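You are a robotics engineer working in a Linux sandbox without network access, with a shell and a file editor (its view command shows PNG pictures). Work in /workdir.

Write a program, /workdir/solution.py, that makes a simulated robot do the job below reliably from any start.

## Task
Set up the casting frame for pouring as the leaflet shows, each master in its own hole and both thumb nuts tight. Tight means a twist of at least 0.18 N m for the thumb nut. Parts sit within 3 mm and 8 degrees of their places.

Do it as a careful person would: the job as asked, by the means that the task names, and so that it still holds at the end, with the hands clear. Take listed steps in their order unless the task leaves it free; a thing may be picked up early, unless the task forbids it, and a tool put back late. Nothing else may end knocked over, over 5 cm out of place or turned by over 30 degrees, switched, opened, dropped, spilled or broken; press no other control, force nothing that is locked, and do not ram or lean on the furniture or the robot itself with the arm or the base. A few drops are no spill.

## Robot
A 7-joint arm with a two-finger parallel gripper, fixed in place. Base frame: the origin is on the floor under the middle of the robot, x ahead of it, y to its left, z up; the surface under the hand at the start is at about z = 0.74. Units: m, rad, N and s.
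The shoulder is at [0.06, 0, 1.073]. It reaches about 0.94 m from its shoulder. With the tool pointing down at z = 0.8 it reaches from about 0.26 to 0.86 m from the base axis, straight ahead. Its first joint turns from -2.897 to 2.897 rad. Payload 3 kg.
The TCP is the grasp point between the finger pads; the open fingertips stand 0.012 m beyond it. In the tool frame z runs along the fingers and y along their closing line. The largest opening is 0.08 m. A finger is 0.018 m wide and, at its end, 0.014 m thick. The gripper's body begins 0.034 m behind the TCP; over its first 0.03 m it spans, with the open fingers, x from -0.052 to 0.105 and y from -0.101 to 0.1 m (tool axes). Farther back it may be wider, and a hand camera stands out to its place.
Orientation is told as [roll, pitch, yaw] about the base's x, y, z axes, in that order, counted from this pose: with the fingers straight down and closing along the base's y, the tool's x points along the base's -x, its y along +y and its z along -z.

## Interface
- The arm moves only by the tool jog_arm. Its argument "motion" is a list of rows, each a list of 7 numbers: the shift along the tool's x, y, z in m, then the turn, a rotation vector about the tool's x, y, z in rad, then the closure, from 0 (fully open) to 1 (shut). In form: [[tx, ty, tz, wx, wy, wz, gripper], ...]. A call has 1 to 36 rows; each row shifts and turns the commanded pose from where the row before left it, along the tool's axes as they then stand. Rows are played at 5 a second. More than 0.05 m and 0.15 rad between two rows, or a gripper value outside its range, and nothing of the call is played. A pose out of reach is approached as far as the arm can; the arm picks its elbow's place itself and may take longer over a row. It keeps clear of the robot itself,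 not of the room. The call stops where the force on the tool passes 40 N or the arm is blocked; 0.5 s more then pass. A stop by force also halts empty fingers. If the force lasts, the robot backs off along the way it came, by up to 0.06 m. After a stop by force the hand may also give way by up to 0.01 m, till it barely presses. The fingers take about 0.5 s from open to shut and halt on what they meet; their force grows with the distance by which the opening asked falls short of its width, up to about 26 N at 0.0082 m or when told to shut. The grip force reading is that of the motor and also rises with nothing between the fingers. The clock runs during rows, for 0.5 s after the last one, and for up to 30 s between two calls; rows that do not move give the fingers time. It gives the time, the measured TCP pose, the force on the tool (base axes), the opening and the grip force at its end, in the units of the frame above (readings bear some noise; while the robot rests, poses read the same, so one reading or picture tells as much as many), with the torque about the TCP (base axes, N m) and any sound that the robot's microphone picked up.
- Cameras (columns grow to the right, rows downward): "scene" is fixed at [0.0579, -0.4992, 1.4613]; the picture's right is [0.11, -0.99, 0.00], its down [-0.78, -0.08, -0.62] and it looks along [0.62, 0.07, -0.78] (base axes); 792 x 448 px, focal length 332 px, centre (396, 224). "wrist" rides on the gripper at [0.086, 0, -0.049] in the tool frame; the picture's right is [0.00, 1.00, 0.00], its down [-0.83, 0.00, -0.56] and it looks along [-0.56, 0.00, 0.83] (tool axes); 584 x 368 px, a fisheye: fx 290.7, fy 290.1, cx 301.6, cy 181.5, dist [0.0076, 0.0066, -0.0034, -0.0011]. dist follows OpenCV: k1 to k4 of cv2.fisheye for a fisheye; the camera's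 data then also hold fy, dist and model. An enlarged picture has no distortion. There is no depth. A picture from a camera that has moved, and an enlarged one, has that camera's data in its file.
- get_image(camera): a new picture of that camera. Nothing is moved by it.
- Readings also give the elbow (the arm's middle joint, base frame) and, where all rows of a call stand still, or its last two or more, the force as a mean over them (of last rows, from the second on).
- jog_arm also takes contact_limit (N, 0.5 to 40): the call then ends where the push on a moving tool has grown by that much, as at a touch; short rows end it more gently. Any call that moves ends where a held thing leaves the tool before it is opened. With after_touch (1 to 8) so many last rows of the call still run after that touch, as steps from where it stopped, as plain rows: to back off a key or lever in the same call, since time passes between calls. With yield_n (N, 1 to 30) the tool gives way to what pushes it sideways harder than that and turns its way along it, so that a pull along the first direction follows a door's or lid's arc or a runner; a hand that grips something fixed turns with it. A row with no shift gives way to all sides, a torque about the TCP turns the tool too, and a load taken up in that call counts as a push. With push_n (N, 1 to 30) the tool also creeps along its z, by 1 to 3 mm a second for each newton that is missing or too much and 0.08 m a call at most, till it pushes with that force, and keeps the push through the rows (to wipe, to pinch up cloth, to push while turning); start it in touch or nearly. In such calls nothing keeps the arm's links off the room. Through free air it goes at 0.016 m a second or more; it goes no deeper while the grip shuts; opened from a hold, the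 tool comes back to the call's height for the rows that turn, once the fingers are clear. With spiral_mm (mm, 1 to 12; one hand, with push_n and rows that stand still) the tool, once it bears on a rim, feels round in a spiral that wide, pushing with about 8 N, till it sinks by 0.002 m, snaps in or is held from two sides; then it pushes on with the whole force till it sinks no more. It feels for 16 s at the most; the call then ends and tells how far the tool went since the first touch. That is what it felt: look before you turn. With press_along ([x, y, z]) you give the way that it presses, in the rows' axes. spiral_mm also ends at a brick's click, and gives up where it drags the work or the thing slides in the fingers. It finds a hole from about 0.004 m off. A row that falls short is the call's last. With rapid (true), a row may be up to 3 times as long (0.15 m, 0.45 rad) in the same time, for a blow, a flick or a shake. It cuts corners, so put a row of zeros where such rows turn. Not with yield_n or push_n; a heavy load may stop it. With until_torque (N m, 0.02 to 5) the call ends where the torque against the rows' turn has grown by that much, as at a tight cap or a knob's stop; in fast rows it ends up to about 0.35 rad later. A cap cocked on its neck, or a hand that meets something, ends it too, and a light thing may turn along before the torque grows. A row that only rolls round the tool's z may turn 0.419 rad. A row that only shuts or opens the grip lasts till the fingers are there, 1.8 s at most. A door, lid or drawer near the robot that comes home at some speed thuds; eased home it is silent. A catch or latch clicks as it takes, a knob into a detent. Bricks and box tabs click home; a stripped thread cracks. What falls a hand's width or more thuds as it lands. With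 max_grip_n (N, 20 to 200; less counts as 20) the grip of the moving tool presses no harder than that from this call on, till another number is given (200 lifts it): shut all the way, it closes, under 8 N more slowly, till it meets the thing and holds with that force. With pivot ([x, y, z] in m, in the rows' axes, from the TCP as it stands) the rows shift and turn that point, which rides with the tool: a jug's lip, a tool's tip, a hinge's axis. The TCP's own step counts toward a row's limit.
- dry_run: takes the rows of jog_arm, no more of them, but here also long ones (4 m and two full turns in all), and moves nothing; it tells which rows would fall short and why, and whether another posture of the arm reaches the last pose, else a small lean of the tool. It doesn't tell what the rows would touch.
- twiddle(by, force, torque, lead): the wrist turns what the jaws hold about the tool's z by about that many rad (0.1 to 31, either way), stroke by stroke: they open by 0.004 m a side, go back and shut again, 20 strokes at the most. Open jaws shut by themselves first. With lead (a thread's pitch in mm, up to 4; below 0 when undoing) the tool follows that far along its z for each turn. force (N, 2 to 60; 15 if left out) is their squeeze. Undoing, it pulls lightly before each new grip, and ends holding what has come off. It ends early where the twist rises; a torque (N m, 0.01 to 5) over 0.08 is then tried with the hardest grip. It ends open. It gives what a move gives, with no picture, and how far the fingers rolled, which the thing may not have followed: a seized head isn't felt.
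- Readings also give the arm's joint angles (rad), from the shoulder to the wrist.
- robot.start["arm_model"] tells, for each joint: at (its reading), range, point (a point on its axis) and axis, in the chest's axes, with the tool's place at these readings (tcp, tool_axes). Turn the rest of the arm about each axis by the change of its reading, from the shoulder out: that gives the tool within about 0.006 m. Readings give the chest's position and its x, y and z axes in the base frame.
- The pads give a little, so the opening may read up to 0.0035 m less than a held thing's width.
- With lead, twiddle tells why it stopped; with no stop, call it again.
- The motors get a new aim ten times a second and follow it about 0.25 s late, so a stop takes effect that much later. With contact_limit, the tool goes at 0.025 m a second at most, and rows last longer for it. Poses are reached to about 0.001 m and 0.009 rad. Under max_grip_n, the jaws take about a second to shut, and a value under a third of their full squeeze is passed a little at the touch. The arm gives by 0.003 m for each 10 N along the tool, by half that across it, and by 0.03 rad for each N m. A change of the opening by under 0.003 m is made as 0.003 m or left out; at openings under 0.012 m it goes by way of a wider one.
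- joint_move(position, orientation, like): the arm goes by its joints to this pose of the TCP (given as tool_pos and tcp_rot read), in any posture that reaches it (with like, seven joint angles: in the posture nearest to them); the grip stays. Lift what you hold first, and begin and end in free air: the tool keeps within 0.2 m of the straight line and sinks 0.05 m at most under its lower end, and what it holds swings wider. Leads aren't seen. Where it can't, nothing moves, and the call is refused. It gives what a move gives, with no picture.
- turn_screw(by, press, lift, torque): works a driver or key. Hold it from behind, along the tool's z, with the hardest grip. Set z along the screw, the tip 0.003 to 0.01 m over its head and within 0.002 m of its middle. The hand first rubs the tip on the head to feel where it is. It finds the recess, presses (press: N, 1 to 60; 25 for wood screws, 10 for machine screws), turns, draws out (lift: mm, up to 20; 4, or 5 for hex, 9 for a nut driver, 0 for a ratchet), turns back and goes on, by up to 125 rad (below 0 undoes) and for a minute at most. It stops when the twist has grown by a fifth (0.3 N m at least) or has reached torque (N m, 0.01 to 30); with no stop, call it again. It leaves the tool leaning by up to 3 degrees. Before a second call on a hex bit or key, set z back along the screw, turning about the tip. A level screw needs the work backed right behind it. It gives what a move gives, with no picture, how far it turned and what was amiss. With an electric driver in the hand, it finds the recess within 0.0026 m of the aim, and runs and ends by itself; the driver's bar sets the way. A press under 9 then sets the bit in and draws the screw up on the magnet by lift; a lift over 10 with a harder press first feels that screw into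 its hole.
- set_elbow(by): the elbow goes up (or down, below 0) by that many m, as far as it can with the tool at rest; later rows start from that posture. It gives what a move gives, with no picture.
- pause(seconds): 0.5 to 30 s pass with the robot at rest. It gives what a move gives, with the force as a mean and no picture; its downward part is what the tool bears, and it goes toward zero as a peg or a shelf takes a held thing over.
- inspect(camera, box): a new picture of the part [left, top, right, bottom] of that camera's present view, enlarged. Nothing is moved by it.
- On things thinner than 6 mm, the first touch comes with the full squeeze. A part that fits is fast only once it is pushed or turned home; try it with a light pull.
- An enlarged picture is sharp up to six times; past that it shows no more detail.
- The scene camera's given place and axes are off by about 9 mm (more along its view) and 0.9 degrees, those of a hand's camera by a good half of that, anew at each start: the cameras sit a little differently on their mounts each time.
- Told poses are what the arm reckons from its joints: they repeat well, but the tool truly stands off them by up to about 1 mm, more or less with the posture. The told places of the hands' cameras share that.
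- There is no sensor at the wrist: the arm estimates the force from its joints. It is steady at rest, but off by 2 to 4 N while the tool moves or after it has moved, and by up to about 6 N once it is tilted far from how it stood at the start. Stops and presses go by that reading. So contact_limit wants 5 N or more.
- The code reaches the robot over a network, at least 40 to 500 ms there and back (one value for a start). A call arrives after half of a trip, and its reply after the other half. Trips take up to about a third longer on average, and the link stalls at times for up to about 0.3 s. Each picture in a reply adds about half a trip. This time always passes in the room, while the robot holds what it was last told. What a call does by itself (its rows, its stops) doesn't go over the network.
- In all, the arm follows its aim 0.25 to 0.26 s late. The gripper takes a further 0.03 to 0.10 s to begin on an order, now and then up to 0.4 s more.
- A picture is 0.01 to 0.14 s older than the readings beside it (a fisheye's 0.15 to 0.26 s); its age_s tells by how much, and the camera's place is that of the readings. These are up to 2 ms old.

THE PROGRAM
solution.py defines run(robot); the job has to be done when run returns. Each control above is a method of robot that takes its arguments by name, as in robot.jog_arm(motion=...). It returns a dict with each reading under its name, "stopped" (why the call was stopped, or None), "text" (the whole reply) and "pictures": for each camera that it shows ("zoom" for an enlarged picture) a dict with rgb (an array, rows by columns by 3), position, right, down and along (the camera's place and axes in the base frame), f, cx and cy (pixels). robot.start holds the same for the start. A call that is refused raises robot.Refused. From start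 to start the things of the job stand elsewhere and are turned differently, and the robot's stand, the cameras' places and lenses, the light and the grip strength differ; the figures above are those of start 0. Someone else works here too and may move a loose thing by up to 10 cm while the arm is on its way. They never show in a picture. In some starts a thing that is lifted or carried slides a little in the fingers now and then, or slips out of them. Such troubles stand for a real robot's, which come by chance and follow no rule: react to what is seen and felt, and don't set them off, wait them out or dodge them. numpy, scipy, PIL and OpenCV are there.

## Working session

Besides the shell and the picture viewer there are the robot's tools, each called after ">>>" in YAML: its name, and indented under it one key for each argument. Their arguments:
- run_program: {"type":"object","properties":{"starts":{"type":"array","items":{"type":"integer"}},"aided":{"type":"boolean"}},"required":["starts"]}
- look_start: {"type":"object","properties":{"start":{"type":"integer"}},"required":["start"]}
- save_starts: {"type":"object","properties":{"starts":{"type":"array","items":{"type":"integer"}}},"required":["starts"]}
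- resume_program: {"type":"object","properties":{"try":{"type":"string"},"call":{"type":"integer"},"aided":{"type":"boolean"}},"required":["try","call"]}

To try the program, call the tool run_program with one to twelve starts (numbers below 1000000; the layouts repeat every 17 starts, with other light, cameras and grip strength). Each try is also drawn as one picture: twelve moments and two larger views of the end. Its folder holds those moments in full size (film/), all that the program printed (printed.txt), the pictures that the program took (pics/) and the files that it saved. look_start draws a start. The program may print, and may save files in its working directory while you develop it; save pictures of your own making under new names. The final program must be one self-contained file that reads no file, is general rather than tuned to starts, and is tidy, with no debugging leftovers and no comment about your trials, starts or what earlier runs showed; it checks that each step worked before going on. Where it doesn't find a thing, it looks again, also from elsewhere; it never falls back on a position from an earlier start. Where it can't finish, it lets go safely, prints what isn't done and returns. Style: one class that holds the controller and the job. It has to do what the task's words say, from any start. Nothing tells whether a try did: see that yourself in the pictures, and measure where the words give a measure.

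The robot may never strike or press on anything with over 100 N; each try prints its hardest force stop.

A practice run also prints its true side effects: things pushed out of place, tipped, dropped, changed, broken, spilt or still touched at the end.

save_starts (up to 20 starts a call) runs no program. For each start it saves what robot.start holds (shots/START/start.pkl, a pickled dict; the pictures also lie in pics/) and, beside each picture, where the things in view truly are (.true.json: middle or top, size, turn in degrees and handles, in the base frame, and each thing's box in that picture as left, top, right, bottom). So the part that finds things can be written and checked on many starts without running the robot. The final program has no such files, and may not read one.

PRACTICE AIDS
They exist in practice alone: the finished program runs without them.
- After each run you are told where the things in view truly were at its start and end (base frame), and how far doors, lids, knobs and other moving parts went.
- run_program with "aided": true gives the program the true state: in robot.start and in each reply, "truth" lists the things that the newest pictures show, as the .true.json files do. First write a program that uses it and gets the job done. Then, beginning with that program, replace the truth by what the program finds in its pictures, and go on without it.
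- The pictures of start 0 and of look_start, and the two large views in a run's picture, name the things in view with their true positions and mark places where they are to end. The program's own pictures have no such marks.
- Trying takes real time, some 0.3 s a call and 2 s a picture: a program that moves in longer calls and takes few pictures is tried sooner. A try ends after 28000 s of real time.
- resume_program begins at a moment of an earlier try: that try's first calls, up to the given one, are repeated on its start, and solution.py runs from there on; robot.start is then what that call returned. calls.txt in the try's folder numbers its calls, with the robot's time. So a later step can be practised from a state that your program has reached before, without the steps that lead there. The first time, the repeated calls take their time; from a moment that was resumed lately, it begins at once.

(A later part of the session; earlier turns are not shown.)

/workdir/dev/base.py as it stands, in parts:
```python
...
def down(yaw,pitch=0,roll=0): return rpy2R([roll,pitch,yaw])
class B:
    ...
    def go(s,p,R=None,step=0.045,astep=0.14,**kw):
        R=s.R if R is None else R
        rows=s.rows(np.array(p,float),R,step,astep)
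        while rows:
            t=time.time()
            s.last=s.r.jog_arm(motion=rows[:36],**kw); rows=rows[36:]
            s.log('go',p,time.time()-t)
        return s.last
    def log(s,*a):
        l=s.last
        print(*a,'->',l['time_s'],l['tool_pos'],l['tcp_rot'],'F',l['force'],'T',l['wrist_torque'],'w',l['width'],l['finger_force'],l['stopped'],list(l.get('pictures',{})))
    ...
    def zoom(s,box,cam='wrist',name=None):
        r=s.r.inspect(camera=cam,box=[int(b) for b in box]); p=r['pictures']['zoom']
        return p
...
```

```bash
cd /workdir; cat dev/base.py > solution.py; cat >> solution.py <<'EOF'
def run(robot):
    b=B(robot)
    b.go([0.72,-0.09,1.0],down(0,-0.55))
    b.zoom([120,75,220,175])
    b.zoom([220,70,330,170])
    b.zoom([115,205,225,305])
    b.zoom([220,205,330,305])
    b.zoom([330,70,440,170])
    b.zoom([330,140,440,240])
    b.zoom([220,140,330,240])
    b.zoom([120,140,220,240])
    for i in range(3):
        b.last=robot.jog_arm(motion=[[0,0,0,0,0,0,0]]); b.log('zero')
    for i in range(6):
        b.last=robot.jog_arm(motion=[[0,0.0003,0,0,0,0,0]]); b.log('y.3')
    for i in range(6):
        b.last=robot.jog_arm(motion=[[0,0.01,0,0,0,0,0],[0,-0.01,0,0,0,0,0]]); b.log('y+-')
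    for i in range(4):
        b.last=robot.jog_arm(motion=[[0,0.01,0,0,0,0,0]]); b.log('y+')
        b.last=robot.pause(seconds=0.5); b.log('pause')
EOF
```

```text
(no output)
```

>>> run_program:
  starts: [0]

```text
start 0: the program ran to its end; ended at 23 s after 32 calls; force stops 0; side effects: none; picture: runs/005_start0/film.png
truly, at the start (base frame, m): casting plate middle [0.638, -0.043, 0.794], turned -88.0 degrees; locating cone middle [0.802, -0.122, 0.754], turned 135.0 degrees; owl master middle [0.618, -0.555, 0.77], turned 51.0 degrees; cat master middle [0.567, -0.214, 0.768], turned -113.0 degrees; rabbit master middle [0.501, -0.138, 0.767], turned 132.0 degrees; penguin master middle [0.784, -0.413, 0.767], turned -34.0 degrees; mushroom master middle [0.739, -0.293, 0.765], turned -140.0 degrees; pawn master middle [0.707, -0.37, 0.769], turned -22.0 degrees; locating cone middle [0.665, -0.511, 0.754], turned 177.0 degrees; long wall middle [0.657, 0.231, 0.782], turned -101.0 degrees; short wall middle [0.563, 0.25, 0.782], turned -101.0 degrees; long wall middle [0.704, 0.221, 0.782], turned -101.0 degrees; short wall middle [0.61, 0.24, 0.782], turned -101.0 degrees; clamp bar middle [0.457, -0.367, 0.746], turned 107.0 degrees; thumb nut middle [0.457, 0.14, 0.747], turned 84.0 degrees; thumb nut middle [0.802, -0.056, 0.747], turned 137.0 degrees
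truly, at the end (base frame, m): casting plate middle [0.638, -0.043, 0.794], turned -88.0 degrees; locating cone middle [0.802, -0.122, 0.754], turned 135.0 degrees; owl master middle [0.618, -0.555, 0.77], turned 51.0 degrees; cat master middle [0.567, -0.214, 0.768], turned -113.0 degrees; rabbit master middle [0.501, -0.138, 0.767], turned 132.0 degrees; penguin master middle [0.784, -0.413, 0.767], turned -34.0 degrees; mushroom master middle [0.739, -0.293, 0.765], turned -140.0 degrees; pawn master middle [0.707, -0.37, 0.769], turned -22.0 degrees; locating cone middle [0.665, -0.511, 0.754], turned 177.0 degrees; long wall middle [0.657, 0.231, 0.782], turned -101.0 degrees; short wall middle [0.563, 0.25, 0.782], turned -101.0 degrees; long wall middle [0.704, 0.221, 0.782], turned -101.0 degrees; short wall middle [0.61, 0.24, 0.782], turned -101.0 degrees; clamp bar middle [0.457, -0.367, 0.746], turned 107.0 degrees; thumb nut middle [0.457, 0.14, 0.747], turned 84.0 degrees; thumb nut middle [0.802, -0.056, 0.747], turned 137.0 degrees
e []
zero -> 4.8 [0.7195, -0.09, 0.9997] [0.0, -0.55, 0.001] F [0.7, 0.3, -1.3] T [-0.09, 0.12, 0.09] w 0.0801 0.2 None []
y.3 -> 5.7 [0.7195, -0.09, 0.9998] [0.0, -0.55, 0.001] F [0.7, 0.3, -1.0] T [-0.1, 0.14, 0.09] w 0.0801 0.0 None []
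y.3 -> 6.5 [0.7196, -0.089, 0.9997] [0.0, -0.55, 0.0] F [0.8, -0.3, -1.3] T [-0.02, 0.05, 0.13] w 0.0801 0.1 None []
y.3 -> 7.2 [0.7196, -0.089, 0.9998] [0.0, -0.55, 0.001] F [0.8, -0.1, -1.3] T [-0.04, 0.05, 0.11] w 0.0801 0.1 None []
y.3 -> 8.2 [0.7196, -0.089, 0.9997] [0.0, -0.55, 0.001] F [0.7, 0.1, -1.2] T [-0.05, 0.06, 0.1] w 0.0801 0.1 None []
y.3 -> 8.9 [0.7196, -0.089, 0.9998] [0.0, -0.55, 0.001] F [0.7, -0.2, -1.4] T [-0.02, 0.04, 0.12] w 0.0801 0.0 None []
y.3 -> 9.7 [0.7203, -0.0876, 0.9998] [0.0, -0.55, 0.001] F [0.6, 0.4, -0.9] T [-0.06, -0.01, 0.09] w 0.0801 0.1 None []
y+- -> 10.7 [0.7195, -0.0881, 0.9998] [0.0, -0.55, 0.001] F [0.5, 0.8, -1.3] T [-0.03, -0.06, 0.01] w 0.0801 0.0 None []
y+- -> 11.6 [0.7199, -0.0876, 0.9998] [0.0, -0.55, 0.001] F [-0.2, 0.6, -0.5] T [0.1, -0.07, 0.13] w 0.0801 0.1 None []
y+- -> 12.6 [0.72, -0.0871, 0.9997] [0.0, -0.55, 0.001] F [0.0, 0.2, -1.0] T [0.2, 0.06, 0.03] w 0.0801 0.0 None []
y+- -> 13.5 [0.72, -0.0873, 0.9998] [0.0, -0.55, 0.001] F [0.2, -0.1, -1.6] T [0.12, 0.01, 0.12] w 0.0801 0.1 None []
y+- -> 14.5 [0.7196, -0.0877, 1.0] [0.0, -0.55, 0.001] F [0.9, 1.7, -0.3] T [-0.23, 0.25, 0.04] w 0.0801 0.0 None []
y+- -> 15.5 [0.7202, -0.0878, 1.0] [0.0, -0.55, 0.001] F [0.4, 0.3, -0.7] T [0.01, 0.16, -0.04] w 0.0801 0.1 None []
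y+ -> 16.2 [0.7203, -0.0781, 0.9998] [-0.002, -0.55, 0.001] F [0.5, 0.1, -0.4] T [-0.03, 0.06, -0.07] w 0.0801 0.2 None []
pause -> 17.3 [0.7201, -0.0778, 1.0] [0.0, -0.55, 0.001] F [0.5, 0.2, -0.5] T [-0.03, 0.05, -0.06] w 0.0801 0.1 None []
y+ -> 18.1 [0.7198, -0.0684, 0.9995] [0.0, -0.55, 0.0] F [0.5, -0.3, -0.9] T [0.07, 0.09, 0.08] w 0.0801 0.0 None []
pause -> 19.1 [0.7199, -0.068, 0.9996] [0.0, -0.55, 0.0] F [0.0, -0.6, -1.6] T [0.05, 0.03, 0.11] w 0.0801 0.1 None []
y+ -> 19.9 [0.7201, -0.0579, 1.0] [-0.002, -0.55, 0.001] F [0.9, -0.6, -1.4] T [-0.03, 0.0, 0.06] w 0.0801 0.0 None []
pause -> 20.9 [0.7202, -0.0578, 1.0] [0.0, -0.55, 0.0] F [0.8, -0.4, -1.5] T [-0.06, -0.01, 0.04] w 0.0801 0.1 None []
y+ -> 21.7 [0.7199, -0.0482, 0.9995] [-0.002, -0.55, 0.0] F [-0.3, 0.5, -1.3] T [-0.03, -0.19, -0.02] w 0.0801 0.1 None []
pause -> 22.8 [0.72, -0.0481, 0.9996] [0.0, -0.55, 0.0] F [-0.4, 0.6, -1.4] T [-0.03, -0.2, -0.04] w 0.0801 0.1 None []
```

```bash
cd /workdir; cat > dev/mont.py <<'EOF'
import sys,cv2,numpy as np
def mont(files,out,cols=3,rot=False,size=None):
    ims=[cv2.imread(f) if isinstance(f,str) else f for f in files]
    if rot: ims=[i[::-1,::-1] for i in ims]
    if size: ims=[cv2.resize(i,None,fx=size/max(i.shape[:2]),fy=size/max(i.shape[:2]),interpolation=cv2.INTER_AREA) for i in ims]
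    h=max(i.shape[0] for i in ims); w=max(i.shape[1] for i in ims)
    rows=(len(ims)+cols-1)//cols
    M=np.zeros((rows*h,cols*w,3),np.uint8)
    for k,i in enumerate(ims): M[k//cols*h:k//cols*h+i.shape[0],k%cols*w:k%cols*w+i.shape[1]]=i
    cv2.imwrite(out,M)
if __name__=='__main__':
    a=sys.argv[1:]; mont(a[4:],a[0],int(a[1]),int(a[2]),int(a[3]) or None)
EOF
python3 dev/mont.py m.png 3 1 0 $(ls runs/005_start0/pics/*zoom.png | head -6)
```

```text
(no output)
```

View /workdir/m.png

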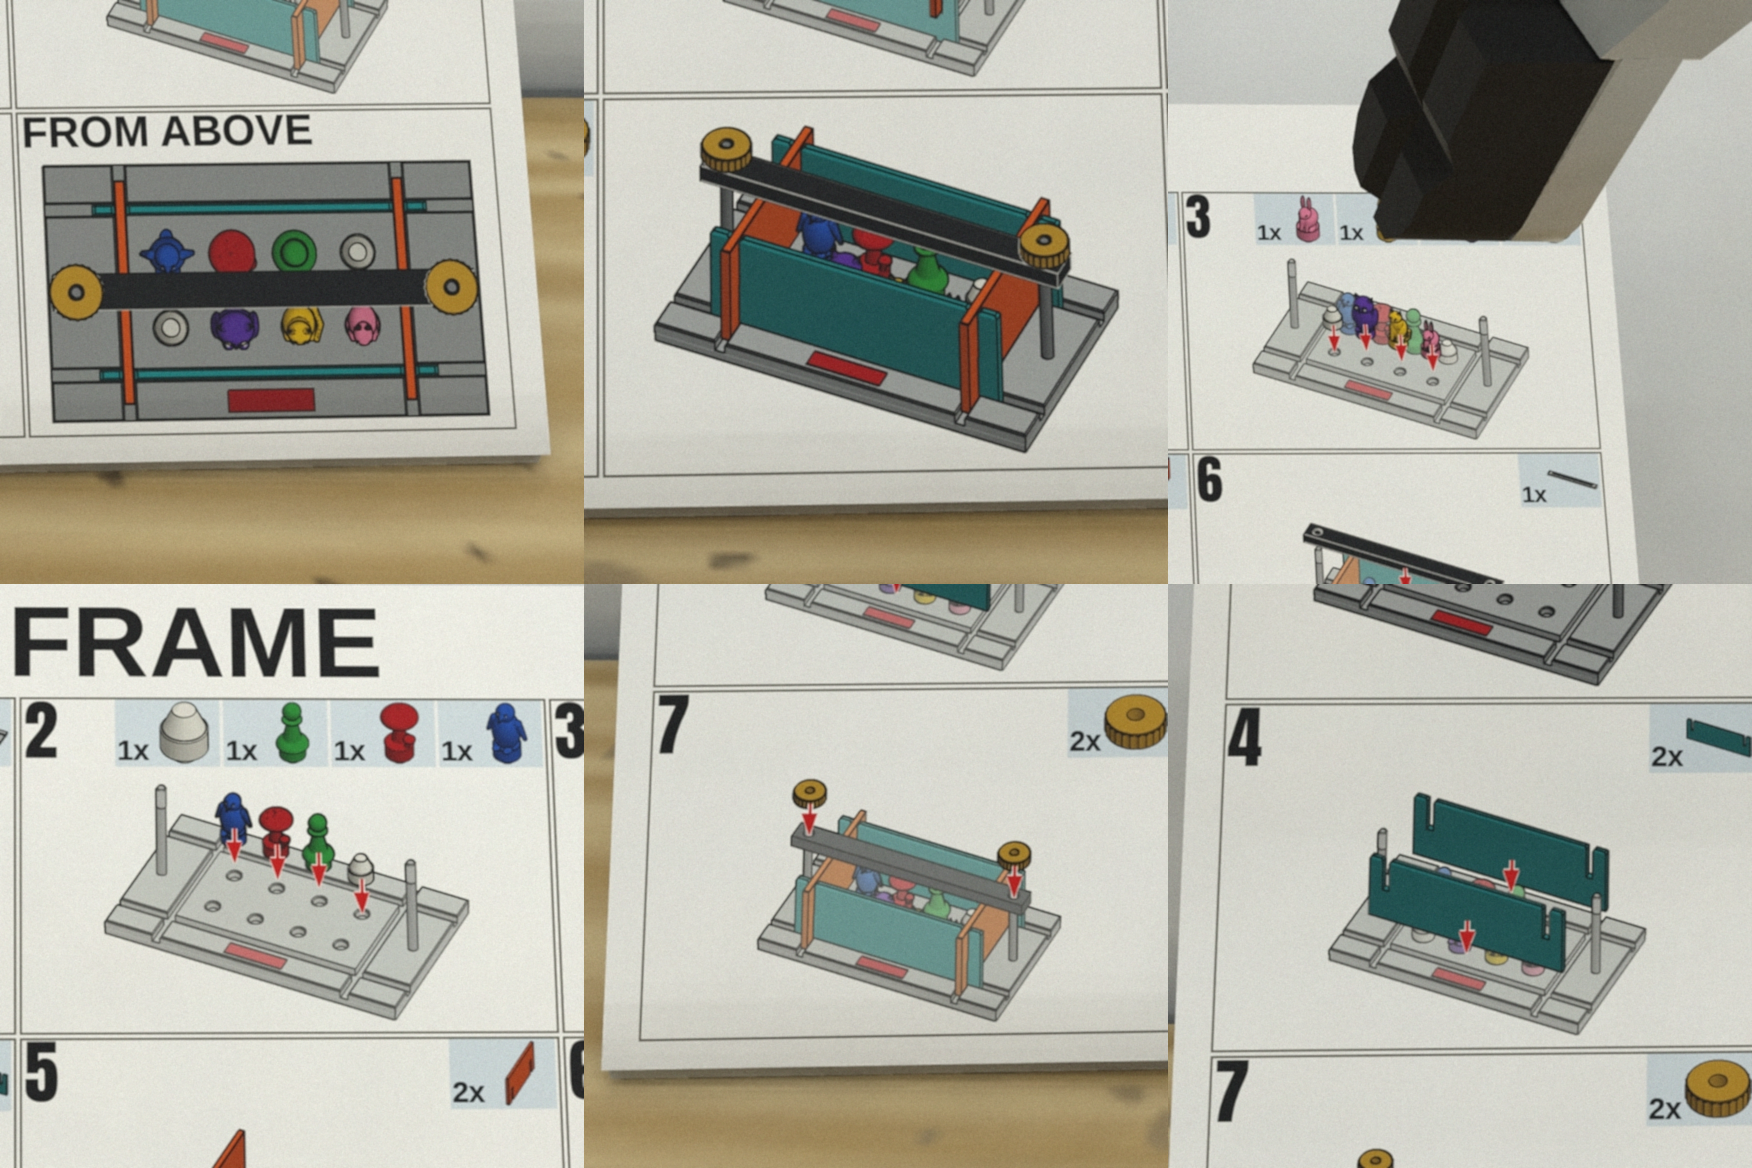

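View /workdir/m1.png

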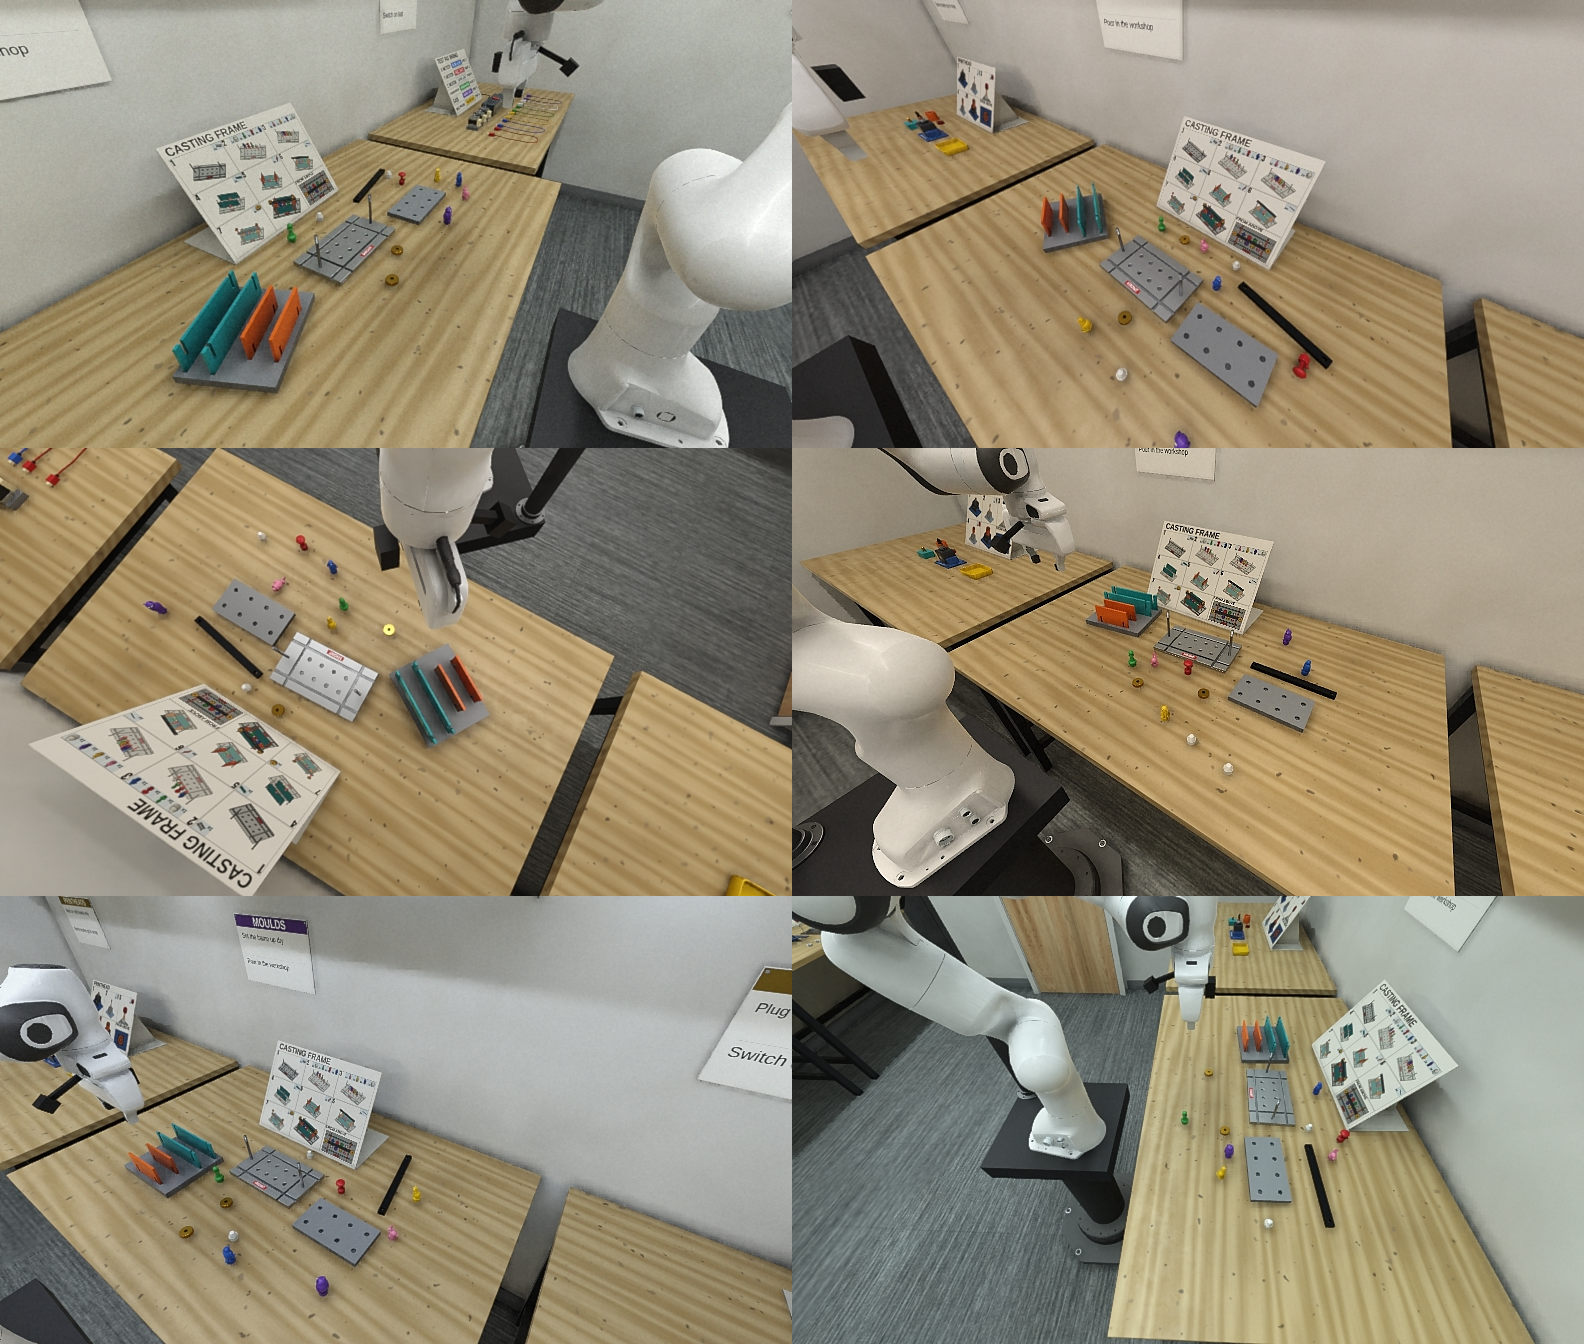

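View /workdir/m2.png

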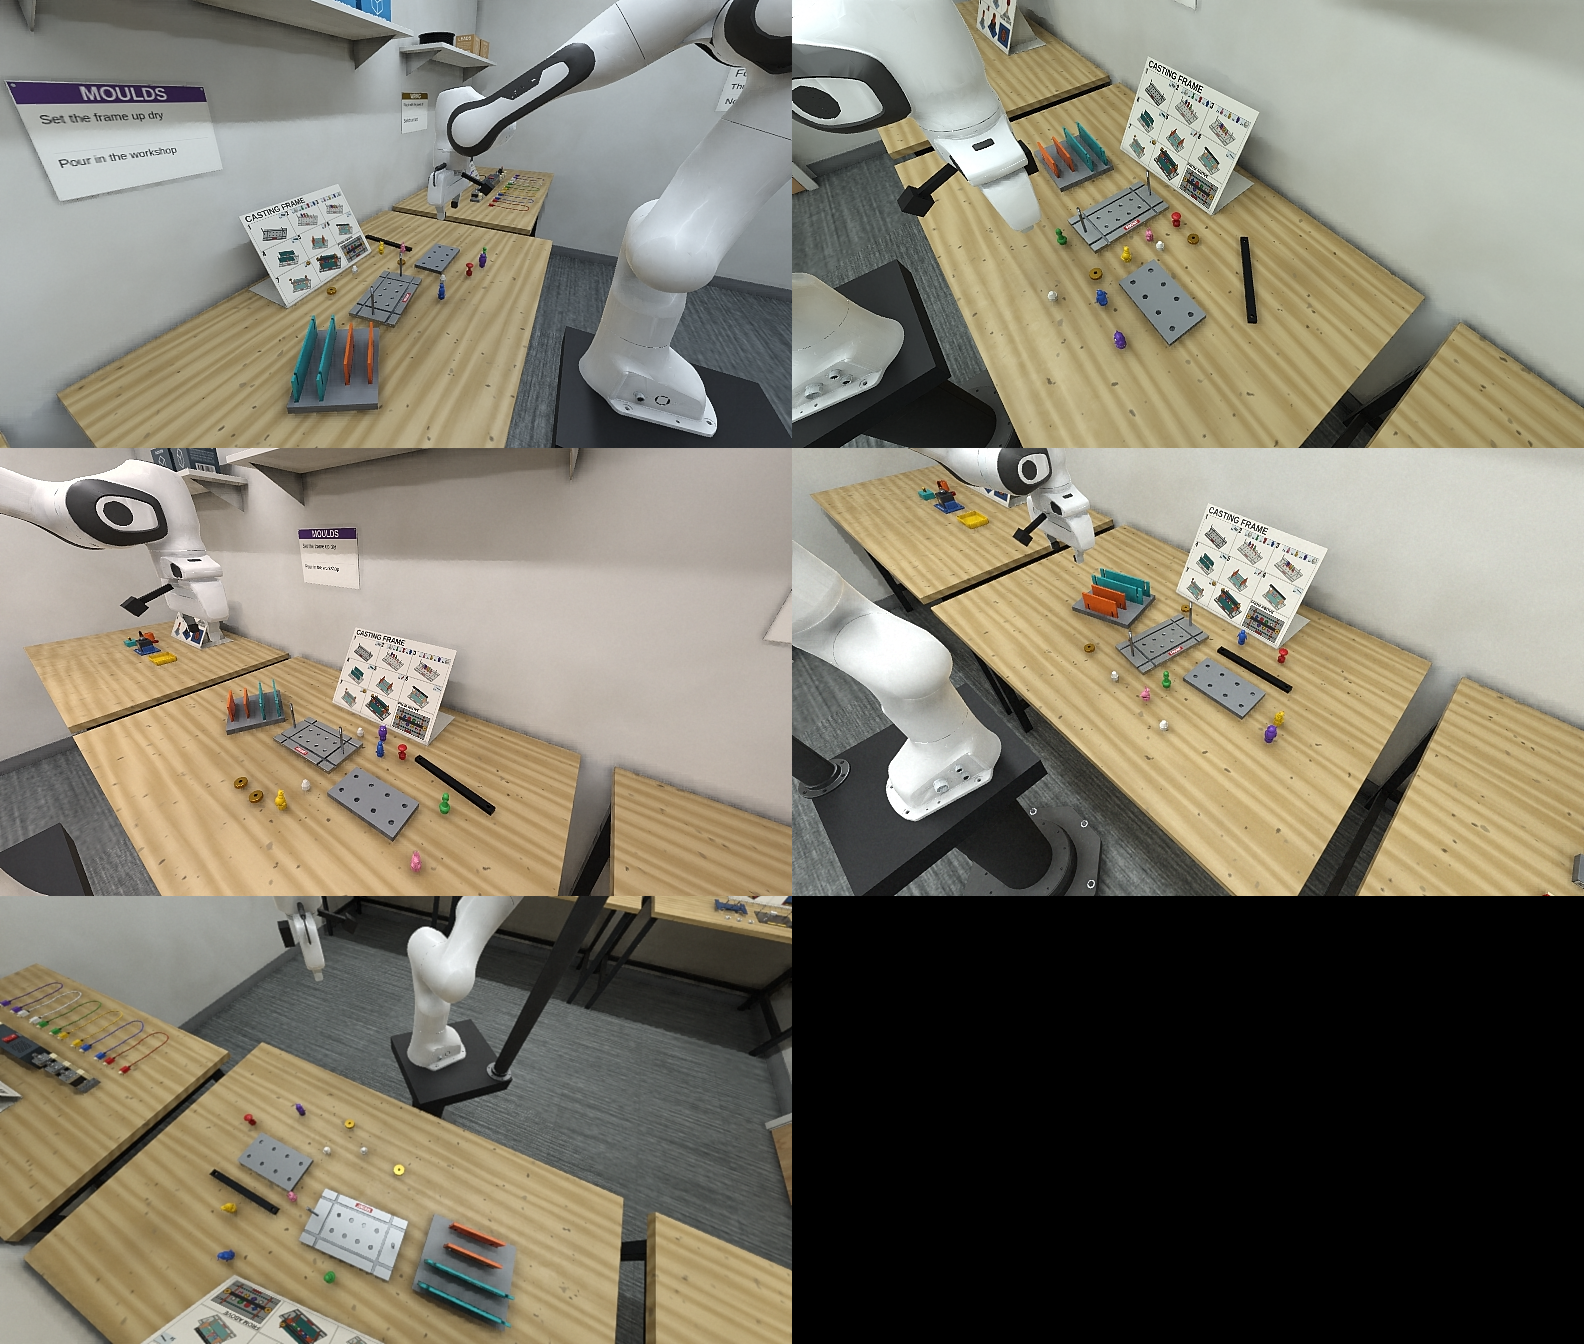

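```bash
cd /workdir; python3 - <<'EOF'
import pickle
c=[(352,142),(461,221),(402,172),(522,188),(158,187),(446,189),(318,187),(461,245),(212,260),(435,167),(339,251),(560,210),(353,248),(406,188),(413,276),(473,177),(245,407)]
P=[pickle.load(open(f'shots/{s}/start.pkl','rb'))['tool_pos'] for s in range(17)]
open('solution.py','w').write(f'''
import numpy as np
def run(robot):
    P=np.array({P}); c={c}
    k=np.argmin(np.linalg.norm(P-robot.start['tool_pos'],axis=1)); u,v=c[k]
    robot.inspect(camera='scene',box=[u-60,max(0,v-36),u+60,min(448,v+36)])
''')
EOF
```

```text
(no output)
```

>>> run_program:
  starts: [1,2,3,4,5,7,8,13,18]

```text
start 1: the program ran to its end; ended at 0 s after 1 calls; force stops 0; side effects: none; picture: runs/006_start1/film.png
truly, at the start (base frame, m): casting plate middle [0.633, -0.095, 0.794], turned -99.0 degrees; locating cone middle [0.805, -0.371, 0.754], turned 82.0 degrees; owl master middle [0.424, -0.35, 0.77], turned -140.0 degrees; cat master middle [0.779, -0.215, 0.768], turned -67.0 degrees; rabbit master middle [0.502, -0.34, 0.767], turned 150.0 degrees; penguin master middle [0.806, -0.48, 0.767], turned -4.0 degrees; mushroom master middle [0.672, -0.432, 0.759], turned 54.0 degrees; pawn master middle [0.76, -0.052, 0.769], turned 38.0 degrees; locating cone middle [0.517, -0.26, 0.754], turned 29.0 degrees; long wall middle [0.678, 0.182, 0.782], turned -84.0 degrees; short wall middle [0.583, 0.173, 0.782], turned -84.0 degrees; long wall middle [0.726, 0.187, 0.782], turned -84.0 degrees; short wall middle [0.631, 0.177, 0.782], turned -84.0 degrees; clamp bar middle [0.717, -0.371, 0.746], turned -94.0 degrees; thumb nut middle [0.477, -0.083, 0.747], turned 176.0 degrees; thumb nut middle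 [0.454, 0.018, 0.747], turned -88.0 degrees
truly, at the end (base frame, m): casting plate middle [0.633, -0.095, 0.794], turned -99.0 degrees; locating cone middle [0.805, -0.371, 0.754], turned 82.0 degrees; owl master middle [0.424, -0.35, 0.77], turned -140.0 degrees; cat master middle [0.779, -0.215, 0.768], turned -67.0 degrees; rabbit master middle [0.502, -0.34, 0.767], turned 150.0 degrees; penguin master middle [0.806, -0.48, 0.767], turned -4.0 degrees; mushroom master middle [0.672, -0.432, 0.759], turned 54.0 degrees; pawn master middle [0.76, -0.052, 0.769], turned 38.0 degrees; locating cone middle [0.517, -0.26, 0.754], turned 29.0 degrees; long wall middle [0.678, 0.182, 0.782], turned -84.0 degrees; short wall middle [0.583, 0.173, 0.782], turned -84.0 degrees; long wall middle [0.726, 0.187, 0.782], turned -84.0 degrees; short wall middle [0.631, 0.177, 0.782], turned -84.0 degrees; clamp bar middle [0.717, -0.371, 0.746], turned -94.0 degrees; thumb nut middle [0.477, -0.083, 0.747], turned 176.0 degrees; thumb nut middle [0.454, 0.018, 0.747], turned -88.0 degrees

start 2: the program ran to its end; ended at 0 s after 1 calls; force stops 0; side effects: none; picture: runs/006_start2/film.png
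truly, at the start (base frame, m): casting plate middle [0.754, -0.118, 0.794], turned 0.0 degrees; locating cone middle [0.464, -0.407, 0.754], turned -129.0 degrees; owl master middle [0.513, -0.228, 0.77], turned 154.0 degrees; cat master middle [0.583, -0.457, 0.768], turned -13.0 degrees; rabbit master middle [0.764, -0.38, 0.767], turned 102.0 degrees; penguin master middle [0.49, -0.044, 0.767], turned -159.0 degrees; mushroom master middle [0.677, -0.465, 0.765], turned -29.0 degrees; pawn master middle [0.557, -0.1, 0.769], turned 117.0 degrees; locating cone middle [0.868, -0.228, 0.754], turned -2.0 degrees; long wall middle [0.691, 0.286, 0.782], turned -85.0 degrees; short wall middle [0.595, 0.278, 0.782], turned -85.0 degrees; long wall middle [0.739, 0.289, 0.782], turned -85.0 degrees; short wall middle [0.643, 0.282, 0.782], turned -85.0 degrees; clamp bar middle [0.802, -0.42, 0.746], turned -98.0 degrees; thumb nut middle [0.767, -0.003, 0.747], turned -49.0 degrees; thumb nut middle [0.574, 0.028, 0.747], turned -119.0 degrees
truly, at the end (base frame, m): casting plate middle [0.754, -0.118, 0.794], turned 0.0 degrees; locating cone middle [0.464, -0.407, 0.754], turned -129.0 degrees; owl master middle [0.513, -0.228, 0.77], turned 154.0 degrees; cat master middle [0.583, -0.457, 0.768], turned -13.0 degrees; rabbit master middle [0.764, -0.38, 0.767], turned 102.0 degrees; penguin master middle [0.49, -0.044, 0.767], turned -159.0 degrees; mushroom master middle [0.677, -0.465, 0.765], turned -29.0 degrees; pawn master middle [0.557, -0.1, 0.769], turned 117.0 degrees; locating cone middle [0.868, -0.228, 0.754], turned -2.0 degrees; long wall middle [0.691, 0.286, 0.782], turned -85.0 degrees; short wall middle [0.595, 0.278, 0.782], turned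 -85.0 degrees; long wall middle [0.739, 0.289, 0.782], turned -85.0 degrees; short wall middle [0.643, 0.282, 0.782], turned -85.0 degrees; clamp bar middle [0.802, -0.42, 0.746], turned -98.0 degrees; thumb nut middle [0.767, -0.003, 0.747], turned -49.0 degrees; thumb nut middle [0.574, 0.028, 0.747], turned -119.0 degrees

start 3: the program ran to its end; ended at 0 s after 1 calls; force stops 0; side effects: none; picture: runs/006_start3/film.png
truly, at the start (base frame, m): casting plate middle [0.615, -0.086, 0.794], turned -95.0 degrees; locating cone middle [0.525, -0.406, 0.754], turned 168.0 degrees; owl master middle [0.368, -0.259, 0.77], turned -138.0 degrees; cat master middle [0.795, -0.327, 0.768], turned 70.0 degrees; rabbit master middle [0.785, -0.168, 0.767], turned 171.0 degrees; penguin master middle [0.494, -0.25, 0.767], turned 12.0 degrees; mushroom master middle [0.799, -0.394, 0.765], turned -170.0 degrees; pawn master middle [0.46, -0.326, 0.769], turned -146.0 degrees; locating cone middle [0.679, -0.301, 0.754], turned 116.0 degrees; long wall middle [0.659, 0.18, 0.782], turned -82.0 degrees; short wall middle [0.564, 0.167, 0.782], turned -82.0 degrees; long wall middle [0.707, 0.186, 0.782], turned -82.0 degrees; short wall middle [0.611, 0.174, 0.782], turned -82.0 degrees; clamp bar middle [0.721, -0.35, 0.746], turned -107.0 degrees; thumb nut middle [0.475, 0.122, 0.747], turned 61.0 degrees; thumb nut middle [0.764, -0.038, 0.747], turned -89.0 degrees
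truly, at the end (base frame, m): casting plate middle [0.615, -0.086, 0.794], turned -95.0 degrees; locating cone middle [0.525, -0.406, 0.754], turned 168.0 degrees; owl master middle [0.368, -0.259, 0.77], turned -138.0 degrees; cat master middle [0.795, -0.327, 0.768], turned 70.0 degrees; rabbit master middle [0.785, -0.168, 0.767], turned 171.0 degrees; penguin master middle [0.494, -0.25, 0.767], turned 12.0 degrees; mushroom master middle [0.799, -0.394, 0.765], turned -170.0 degrees; pawn master middle [0.46, -0.326, 0.769], turned -146.0 degrees; locating cone middle [0.679, -0.301, 0.754], turned 116.0 degrees; long wall middle [0.659, 0.18, 0.782], turned -82.0 degrees; short wall middle [0.564, 0.167, 0.782], turned -82.0 degrees; long wall middle [0.707, 0.186, 0.782], turned -82.0 degrees; short wall middle [0.611, 0.174, 0.782], turned -82.0 degrees; clamp bar middle [0.721, -0.35, 0.746], turned -107.0 degrees; thumb nut middle [0.475, 0.122, 0.747], turned 61.0 degrees; thumb nut middle [0.764, -0.038, 0.747], turned -89.0 degrees

start 4: the program ran to its end; ended at 0 s after 1 calls; force stops 0; side effects: none; picture: runs/006_start4/film.png
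truly, at the start (base frame, m): casting plate middle [0.703, 0.005, 0.794], turned 91.0 degrees; locating cone middle [0.513, 0.01, 0.754], turned -103.0 degrees; owl master middle [0.725, -0.317, 0.77], turned -79.0 degrees; cat master middle [0.844, -0.442, 0.768], turned -147.0 degrees; rabbit master middle [0.845, -0.093, 0.767], turned 64.0 degrees; penguin master middle [0.548, -0.329, 0.767], turned 179.0 degrees; mushroom master middle [0.841, -0.385, 0.765], turned 111.0 degrees; pawn master middle [0.566, -0.187, 0.769], turned -65.0 degrees; locating cone middle [0.715, -0.165, 0.754], turned -148.0 degrees; long wall middle [0.614, 0.26, 0.782], turned -98.0 degrees; short wall middle [0.519, 0.274, 0.782], turned -98.0 degrees; long wall middle [0.662, 0.254, 0.782], turned -98.0 degrees; short wall middle [0.567, 0.267, 0.782], turned -98.0 degrees; clamp bar middle [0.802, -0.289, 0.746], turned 67.0 degrees; thumb nut middle [0.563, -0.113, 0.747], turned 20.0 degrees; thumb nut middle [0.814, -0.031, 0.747], turned -32.0 degrees
truly, at the end (base frame, m): casting plate middle [0.703, 0.005, 0.794], turned 91.0 degrees; locating cone middle [0.513, 0.01, 0.754], turned -103.0 degrees; owl master middle [0.725, -0.317, 0.77], turned -79.0 degrees; cat master middle [0.844, -0.442, 0.768], turned -147.0 degrees; rabbit master middle [0.845, -0.093, 0.767], turned 64.0 degrees; penguin master middle [0.548, -0.329, 0.767], turned 179.0 degrees; mushroom master middle [0.841, -0.385, 0.765], turned 111.0 degrees; pawn master middle [0.566, -0.187, 0.769], turned -65.0 degrees; locating cone middle [0.715, -0.165, 0.754], turned -148.0 degrees; long wall middle [0.614, 0.26, 0.782], turned -98.0 degrees; short wall middle [0.519, 0.274, 0.782], turned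 -98.0 degrees; long wall middle [0.662, 0.254, 0.782], turned -98.0 degrees; short wall middle [0.567, 0.267, 0.782], turned -98.0 degrees; clamp bar middle [0.802, -0.289, 0.746], turned 67.0 degrees; thumb nut middle [0.563, -0.113, 0.747], turned 20.0 degrees; thumb nut middle [0.814, -0.031, 0.747], turned -32.0 degrees

start 5: the program ran to its end; ended at 1 s after 1 calls; force stops 0; side effects: none; picture: runs/006_start5/film.png
truly, at the start (base frame, m): casting plate middle [0.662, 0.012, 0.794], turned -90.0 degrees; locating cone middle [0.808, -0.177, 0.754], turned -7.0 degrees; owl master middle [0.711, -0.381, 0.77], turned -104.0 degrees; cat master middle [0.82, 0.038, 0.768], turned 178.0 degrees; rabbit master middle [0.754, -0.172, 0.767], turned 79.0 degrees; penguin master middle [0.521, -0.36, 0.767], turned -77.0 degrees; mushroom master middle [0.522, 0.008, 0.765], turned -35.0 degrees; pawn master middle [0.516, -0.064, 0.769], turned -99.0 degrees; locating cone middle [0.698, -0.251, 0.754], turned -103.0 degrees; long wall middle [0.659, 0.33, 0.782], turned -103.0 degrees; short wall middle [0.566, 0.351, 0.782], turned -103.0 degrees; long wall middle [0.706, 0.319, 0.782], turned -103.0 degrees; short wall middle [0.612, 0.34, 0.782], turned -103.0 degrees; clamp bar middle [0.434, -0.218, 0.746], turned 52.0 degrees; thumb nut middle [0.776, 0.149, 0.747], turned 65.0 degrees; thumb nut middle [0.552, 0.109, 0.747], turned -62.0 degrees
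truly, at the end (base frame, m): casting plate middle [0.662, 0.012, 0.794], turned -90.0 degrees; locating cone middle [0.808, -0.177, 0.754], turned -7.0 degrees; owl master middle [0.711, -0.381, 0.77], turned -104.0 degrees; cat master middle [0.82, 0.038, 0.768], turned 178.0 degrees; rabbit master middle [0.754, -0.172, 0.767], turned 79.0 degrees; penguin master middle [0.521, -0.36, 0.767], turned -77.0 degrees; mushroom master middle [0.522, 0.008, 0.765], turned -35.0 degrees; pawn master middle [0.516, -0.064, 0.769], turned -99.0 degrees; locating cone middle [0.698, -0.251, 0.754], turned -103.0 degrees; long wall middle [0.659, 0.33, 0.782], turned -103.0 degrees; short wall middle [0.566, 0.351, 0.782], turned -103.0 degrees; long wall middle [0.706, 0.319, 0.782], turned -103.0 degrees; short wall middle [0.612, 0.34, 0.782], turned -103.0 degrees; clamp bar middle [0.434, -0.218, 0.746], turned 52.0 degrees; thumb nut middle [0.776, 0.149, 0.747], turned 65.0 degrees; thumb nut middle [0.552, 0.109, 0.747], turned -62.0 degrees

start 7: the program ran to its end; ended at 0 s after 1 calls; force stops 0; side effects: none; picture: runs/006_start7/film.png
truly, at the start (base frame, m): casting plate middle [0.656, -0.209, 0.794], turned -94.0 degrees; locating cone middle [0.449, -0.32, 0.754], turned 143.0 degrees; owl master middle [0.437, -0.471, 0.77], turned -94.0 degrees; cat master middle [0.468, -0.193, 0.768], turned -139.0 degrees; rabbit master middle [0.808, -0.281, 0.767], turned -177.0 degrees; penguin master middle [0.721, -0.37, 0.767], turned -4.0 degrees; mushroom master middle [0.668, -0.599, 0.752], turned -73.0 degrees; pawn master middle [0.799, -0.13, 0.769], turned -44.0 degrees; locating cone middle [0.805, -0.383, 0.754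], turned 156.0 degrees; long wall middle [0.689, 0.101, 0.782], turned -125.0 degrees; short wall middle [0.61, 0.157, 0.782], turned -125.0 degrees; long wall middle [0.728, 0.073, 0.782], turned -125.0 degrees; short wall middle [0.649, 0.129, 0.782], turned -125.0 degrees; clamp bar middle [0.734, -0.531, 0.746], turned -105.0 degrees; thumb nut middle [0.803, -0.214, 0.747], turned 35.0 degrees; thumb nut middle [0.532, -0.242, 0.747], turned -161.0 degrees
truly, at the end (base frame, m): casting plate middle [0.656, -0.209, 0.794], turned -94.0 degrees; locating cone middle [0.449, -0.32, 0.754], turned 143.0 degrees; owl master middle [0.437, -0.471, 0.77], turned -94.0 degrees; cat master middle [0.468, -0.193, 0.768], turned -139.0 degrees; rabbit master middle [0.808, -0.281, 0.767], turned -177.0 degrees; penguin master middle [0.721, -0.37, 0.767], turned -4.0 degrees; mushroom master middle [0.668, -0.599, 0.752], turned -73.0 degrees; pawn master middle [0.799, -0.13, 0.769], turned -44.0 degrees; locating cone middle [0.805, -0.383, 0.754], turned 156.0 degrees; long wall middle [0.689, 0.101, 0.782], turned -125.0 degrees; short wall middle [0.61, 0.157, 0.782], turned -125.0 degrees; long wall middle [0.728, 0.073, 0.782], turned -125.0 degrees; short wall middle [0.649, 0.129, 0.782], turned -125.0 degrees; clamp bar middle [0.734, -0.531, 0.746], turned -105.0 degrees; thumb nut middle [0.803, -0.214, 0.747], turned 35.0 degrees; thumb nut middle [0.532, -0.242, 0.747], turned -161.0 degrees

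start 8: the program ran to its end; ended at 0 s after 1 calls; force stops 0; side effects: none; picture: runs/006_start8/film.png
truly, at the start (base frame, m): casting plate middle [0.532, 0.5, 0.794], turned -42.0 degrees; locating cone middle [0.73, 0.479, 0.754], turned 5.0 degrees; owl master middle [0.913, 0.214, 0.77], turned -169.0 degrees; cat master middle [0.483, 0.373, 0.768], turned 2.0 degrees; rabbit master middle [0.598, 0.212, 0.749], turned -4.0 degrees; penguin master middle [0.443, 0.214, 0.767], turned 160.0 degrees; mushroom master middle [0.508, 0.123, 0.765], turned -82.0 degrees; pawn master middle [0.439, 0.328, 0.769], turned 47.0 degrees; locating cone middle [0.615, 0.065, 0.754], turned 122.0 degrees; long wall middle [0.283, 0.628, 0.782], turned -77.0 degrees; short wall middle [0.19, 0.606, 0.782], turned -77.0 degrees; long wall middle [0.33, 0.639, 0.782], turned -77.0 degrees; short wall middle [0.236, 0.617, 0.782], turned -77.0 degrees; clamp bar middle [0.761, 0.357, 0.746], turned -56.0 degrees; thumb nut middle [0.665, 0.555, 0.747], turned -135.0 degrees; thumb nut middle [0.338, 0.422, 0.747], turned 28.0 degrees
truly, at the end (base frame, m): casting plate middle [0.532, 0.5, 0.794], turned -42.0 degrees; locating cone middle [0.73, 0.479, 0.754], turned 5.0 degrees; owl master middle [0.913, 0.214, 0.77], turned -169.0 degrees; cat master middle [0.483, 0.373, 0.768], turned 2.0 degrees; rabbit master middle [0.598, 0.212, 0.749], turned -4.0 degrees; penguin master middle [0.443, 0.214, 0.767], turned 160.0 degrees; mushroom master middle [0.508, 0.123, 0.765], turned -82.0 degrees; pawn master middle [0.439, 0.328, 0.769], turned 47.0 degrees; locating cone middle [0.615, 0.065, 0.754], turned 122.0 degrees; long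 wall middle [0.283, 0.628, 0.782], turned -77.0 degrees; short wall middle [0.19, 0.606, 0.782], turned -77.0 degrees; long wall middle [0.33, 0.639, 0.782], turned -77.0 degrees; short wall middle [0.236, 0.617, 0.782], turned -77.0 degrees; clamp bar middle [0.761, 0.357, 0.746], turned -56.0 degrees; thumb nut middle [0.665, 0.555, 0.747], turned -135.0 degrees; thumb nut middle [0.338, 0.422, 0.747], turned 28.0 degrees

start 13: the program ran to its end; ended at 0 s after 1 calls; force stops 0; side effects: none; picture: runs/006_start13/film.png
truly, at the start (base frame, m): casting plate middle [0.676, -0.02, 0.794], turned 1.0 degrees; locating cone middle [0.417, -0.141, 0.754], turned -150.0 degrees; owl master middle [0.476, -0.336, 0.77], turned -102.0 degrees; cat master middle [0.606, -0.16, 0.768], turned 109.0 degrees; rabbit master middle [0.691, -0.141, 0.767], turned -5.0 degrees; penguin master middle [0.5, -0.226, 0.767], turned -172.0 degrees; mushroom master middle [0.775, -0.15, 0.765], turned -152.0 degrees; pawn master middle [0.509, -0.007, 0.769], turned 36.0 degrees; locating cone middle [0.694, -0.184, 0.754], turned 125.0 degrees; long wall middle [0.712, 0.268, 0.782], turned -94.0 degrees; short wall middle [0.616, 0.274, 0.782], turned -94.0 degrees; long wall middle [0.76, 0.265, 0.782], turned -94.0 degrees; short wall middle [0.664, 0.271, 0.782], turned -94.0 degrees; clamp bar middle [0.805, -0.389, 0.746], turned 49.0 degrees; thumb nut middle [0.525, -0.149, 0.747], turned 13.0 degrees; thumb nut middle [0.777, -0.218, 0.747], turned -70.0 degrees
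truly, at the end (base frame, m): casting plate middle [0.676, -0.02, 0.794], turned 1.0 degrees; locating cone middle [0.417, -0.141, 0.754], turned -150.0 degrees; owl master middle [0.476, -0.336, 0.77], turned -102.0 degrees; cat master middle [0.606, -0.16, 0.768], turned 109.0 degrees; rabbit master middle [0.691, -0.141, 0.767], turned -5.0 degrees; penguin master middle [0.5, -0.226, 0.767], turned -172.0 degrees; mushroom master middle [0.775, -0.15, 0.765], turned -152.0 degrees; pawn master middle [0.509, -0.007, 0.769], turned 36.0 degrees; locating cone middle [0.694, -0.184, 0.754], turned 125.0 degrees; long wall middle [0.712, 0.268, 0.782], turned -94.0 degrees; short wall middle [0.616, 0.274, 0.782], turned -94.0 degrees; long wall middle [0.76, 0.265, 0.782], turned -94.0 degrees; short wall middle [0.664, 0.271, 0.782], turned -94.0 degrees; clamp bar middle [0.805, -0.389, 0.746], turned 49.0 degrees; thumb nut middle [0.525, -0.149, 0.747], turned 13.0 degrees; thumb nut middle [0.777, -0.218, 0.747], turned -70.0 degrees

start 18: the program ran to its end; ended at 0 s after 1 calls; force stops 0; side effects: none; picture: runs/006_start18/film.png
truly, at the start (base frame, m): casting plate middle [0.633, -0.095, 0.794], turned -99.0 degrees; locating cone middle [0.805, -0.371, 0.754], turned 82.0 degrees; owl master middle [0.424, -0.35, 0.77], turned -140.0 degrees; cat master middle [0.779, -0.215, 0.768], turned -67.0 degrees; rabbit master middle [0.502, -0.34, 0.767], turned 150.0 degrees; penguin master middle [0.806, -0.48, 0.767], turned -4.0 degrees; mushroom master middle [0.672, -0.432, 0.759], turned 54.0 degrees; pawn master middle [0.76, -0.052, 0.769], turned 38.0 degrees; locating cone middle [0.517, -0.26, 0.754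], turned 29.0 degrees; long wall middle [0.678, 0.182, 0.782], turned -84.0 degrees; short wall middle [0.583, 0.173, 0.782], turned -84.0 degrees; long wall middle [0.726, 0.187, 0.782], turned -84.0 degrees; short wall middle [0.631, 0.177, 0.782], turned -84.0 degrees; clamp bar middle [0.717, -0.371, 0.746], turned -94.0 degrees; thumb nut middle [0.477, -0.083, 0.747], turned 176.0 degrees; thumb nut middle [0.454, 0.018, 0.747], turned -88.0 degrees
truly, at the end (base frame, m): casting plate middle [0.633, -0.095, 0.794], turned -99.0 degrees; locating cone middle [0.805, -0.371, 0.754], turned 82.0 degrees; owl master middle [0.424, -0.35, 0.77], turned -140.0 degrees; cat master middle [0.779, -0.215, 0.768], turned -67.0 degrees; rabbit master middle [0.502, -0.34, 0.767], turned 150.0 degrees; penguin master middle [0.806, -0.48, 0.767], turned -4.0 degrees; mushroom master middle [0.672, -0.432, 0.759], turned 54.0 degrees; pawn master middle [0.76, -0.052, 0.769], turned 38.0 degrees; locating cone middle [0.517, -0.26, 0.754], turned 29.0 degrees; long wall middle [0.678, 0.182, 0.782], turned -84.0 degrees; short wall middle [0.583, 0.173, 0.782], turned -84.0 degrees; long wall middle [0.726, 0.187, 0.782], turned -84.0 degrees; short wall middle [0.631, 0.177, 0.782], turned -84.0 degrees; clamp bar middle [0.717, -0.371, 0.746], turned -94.0 degrees; thumb nut middle [0.477, -0.083, 0.747], turned 176.0 degrees; thumb nut middle [0.454, 0.018, 0.747], turned -88.0 degrees
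```

```bash
cd /workdir; python3 - <<'EOF'
import sys; sys.path.insert(0,'dev')
from mont import mont
import cv2
mont([cv2.imread(f'runs/006_start{s}/pics/001_zoom.png')[50:400,200:600] for s in [1,2,3,4,5,7,8,13,18]],'m.png',3)
EOF
```

```text
(no output)
```

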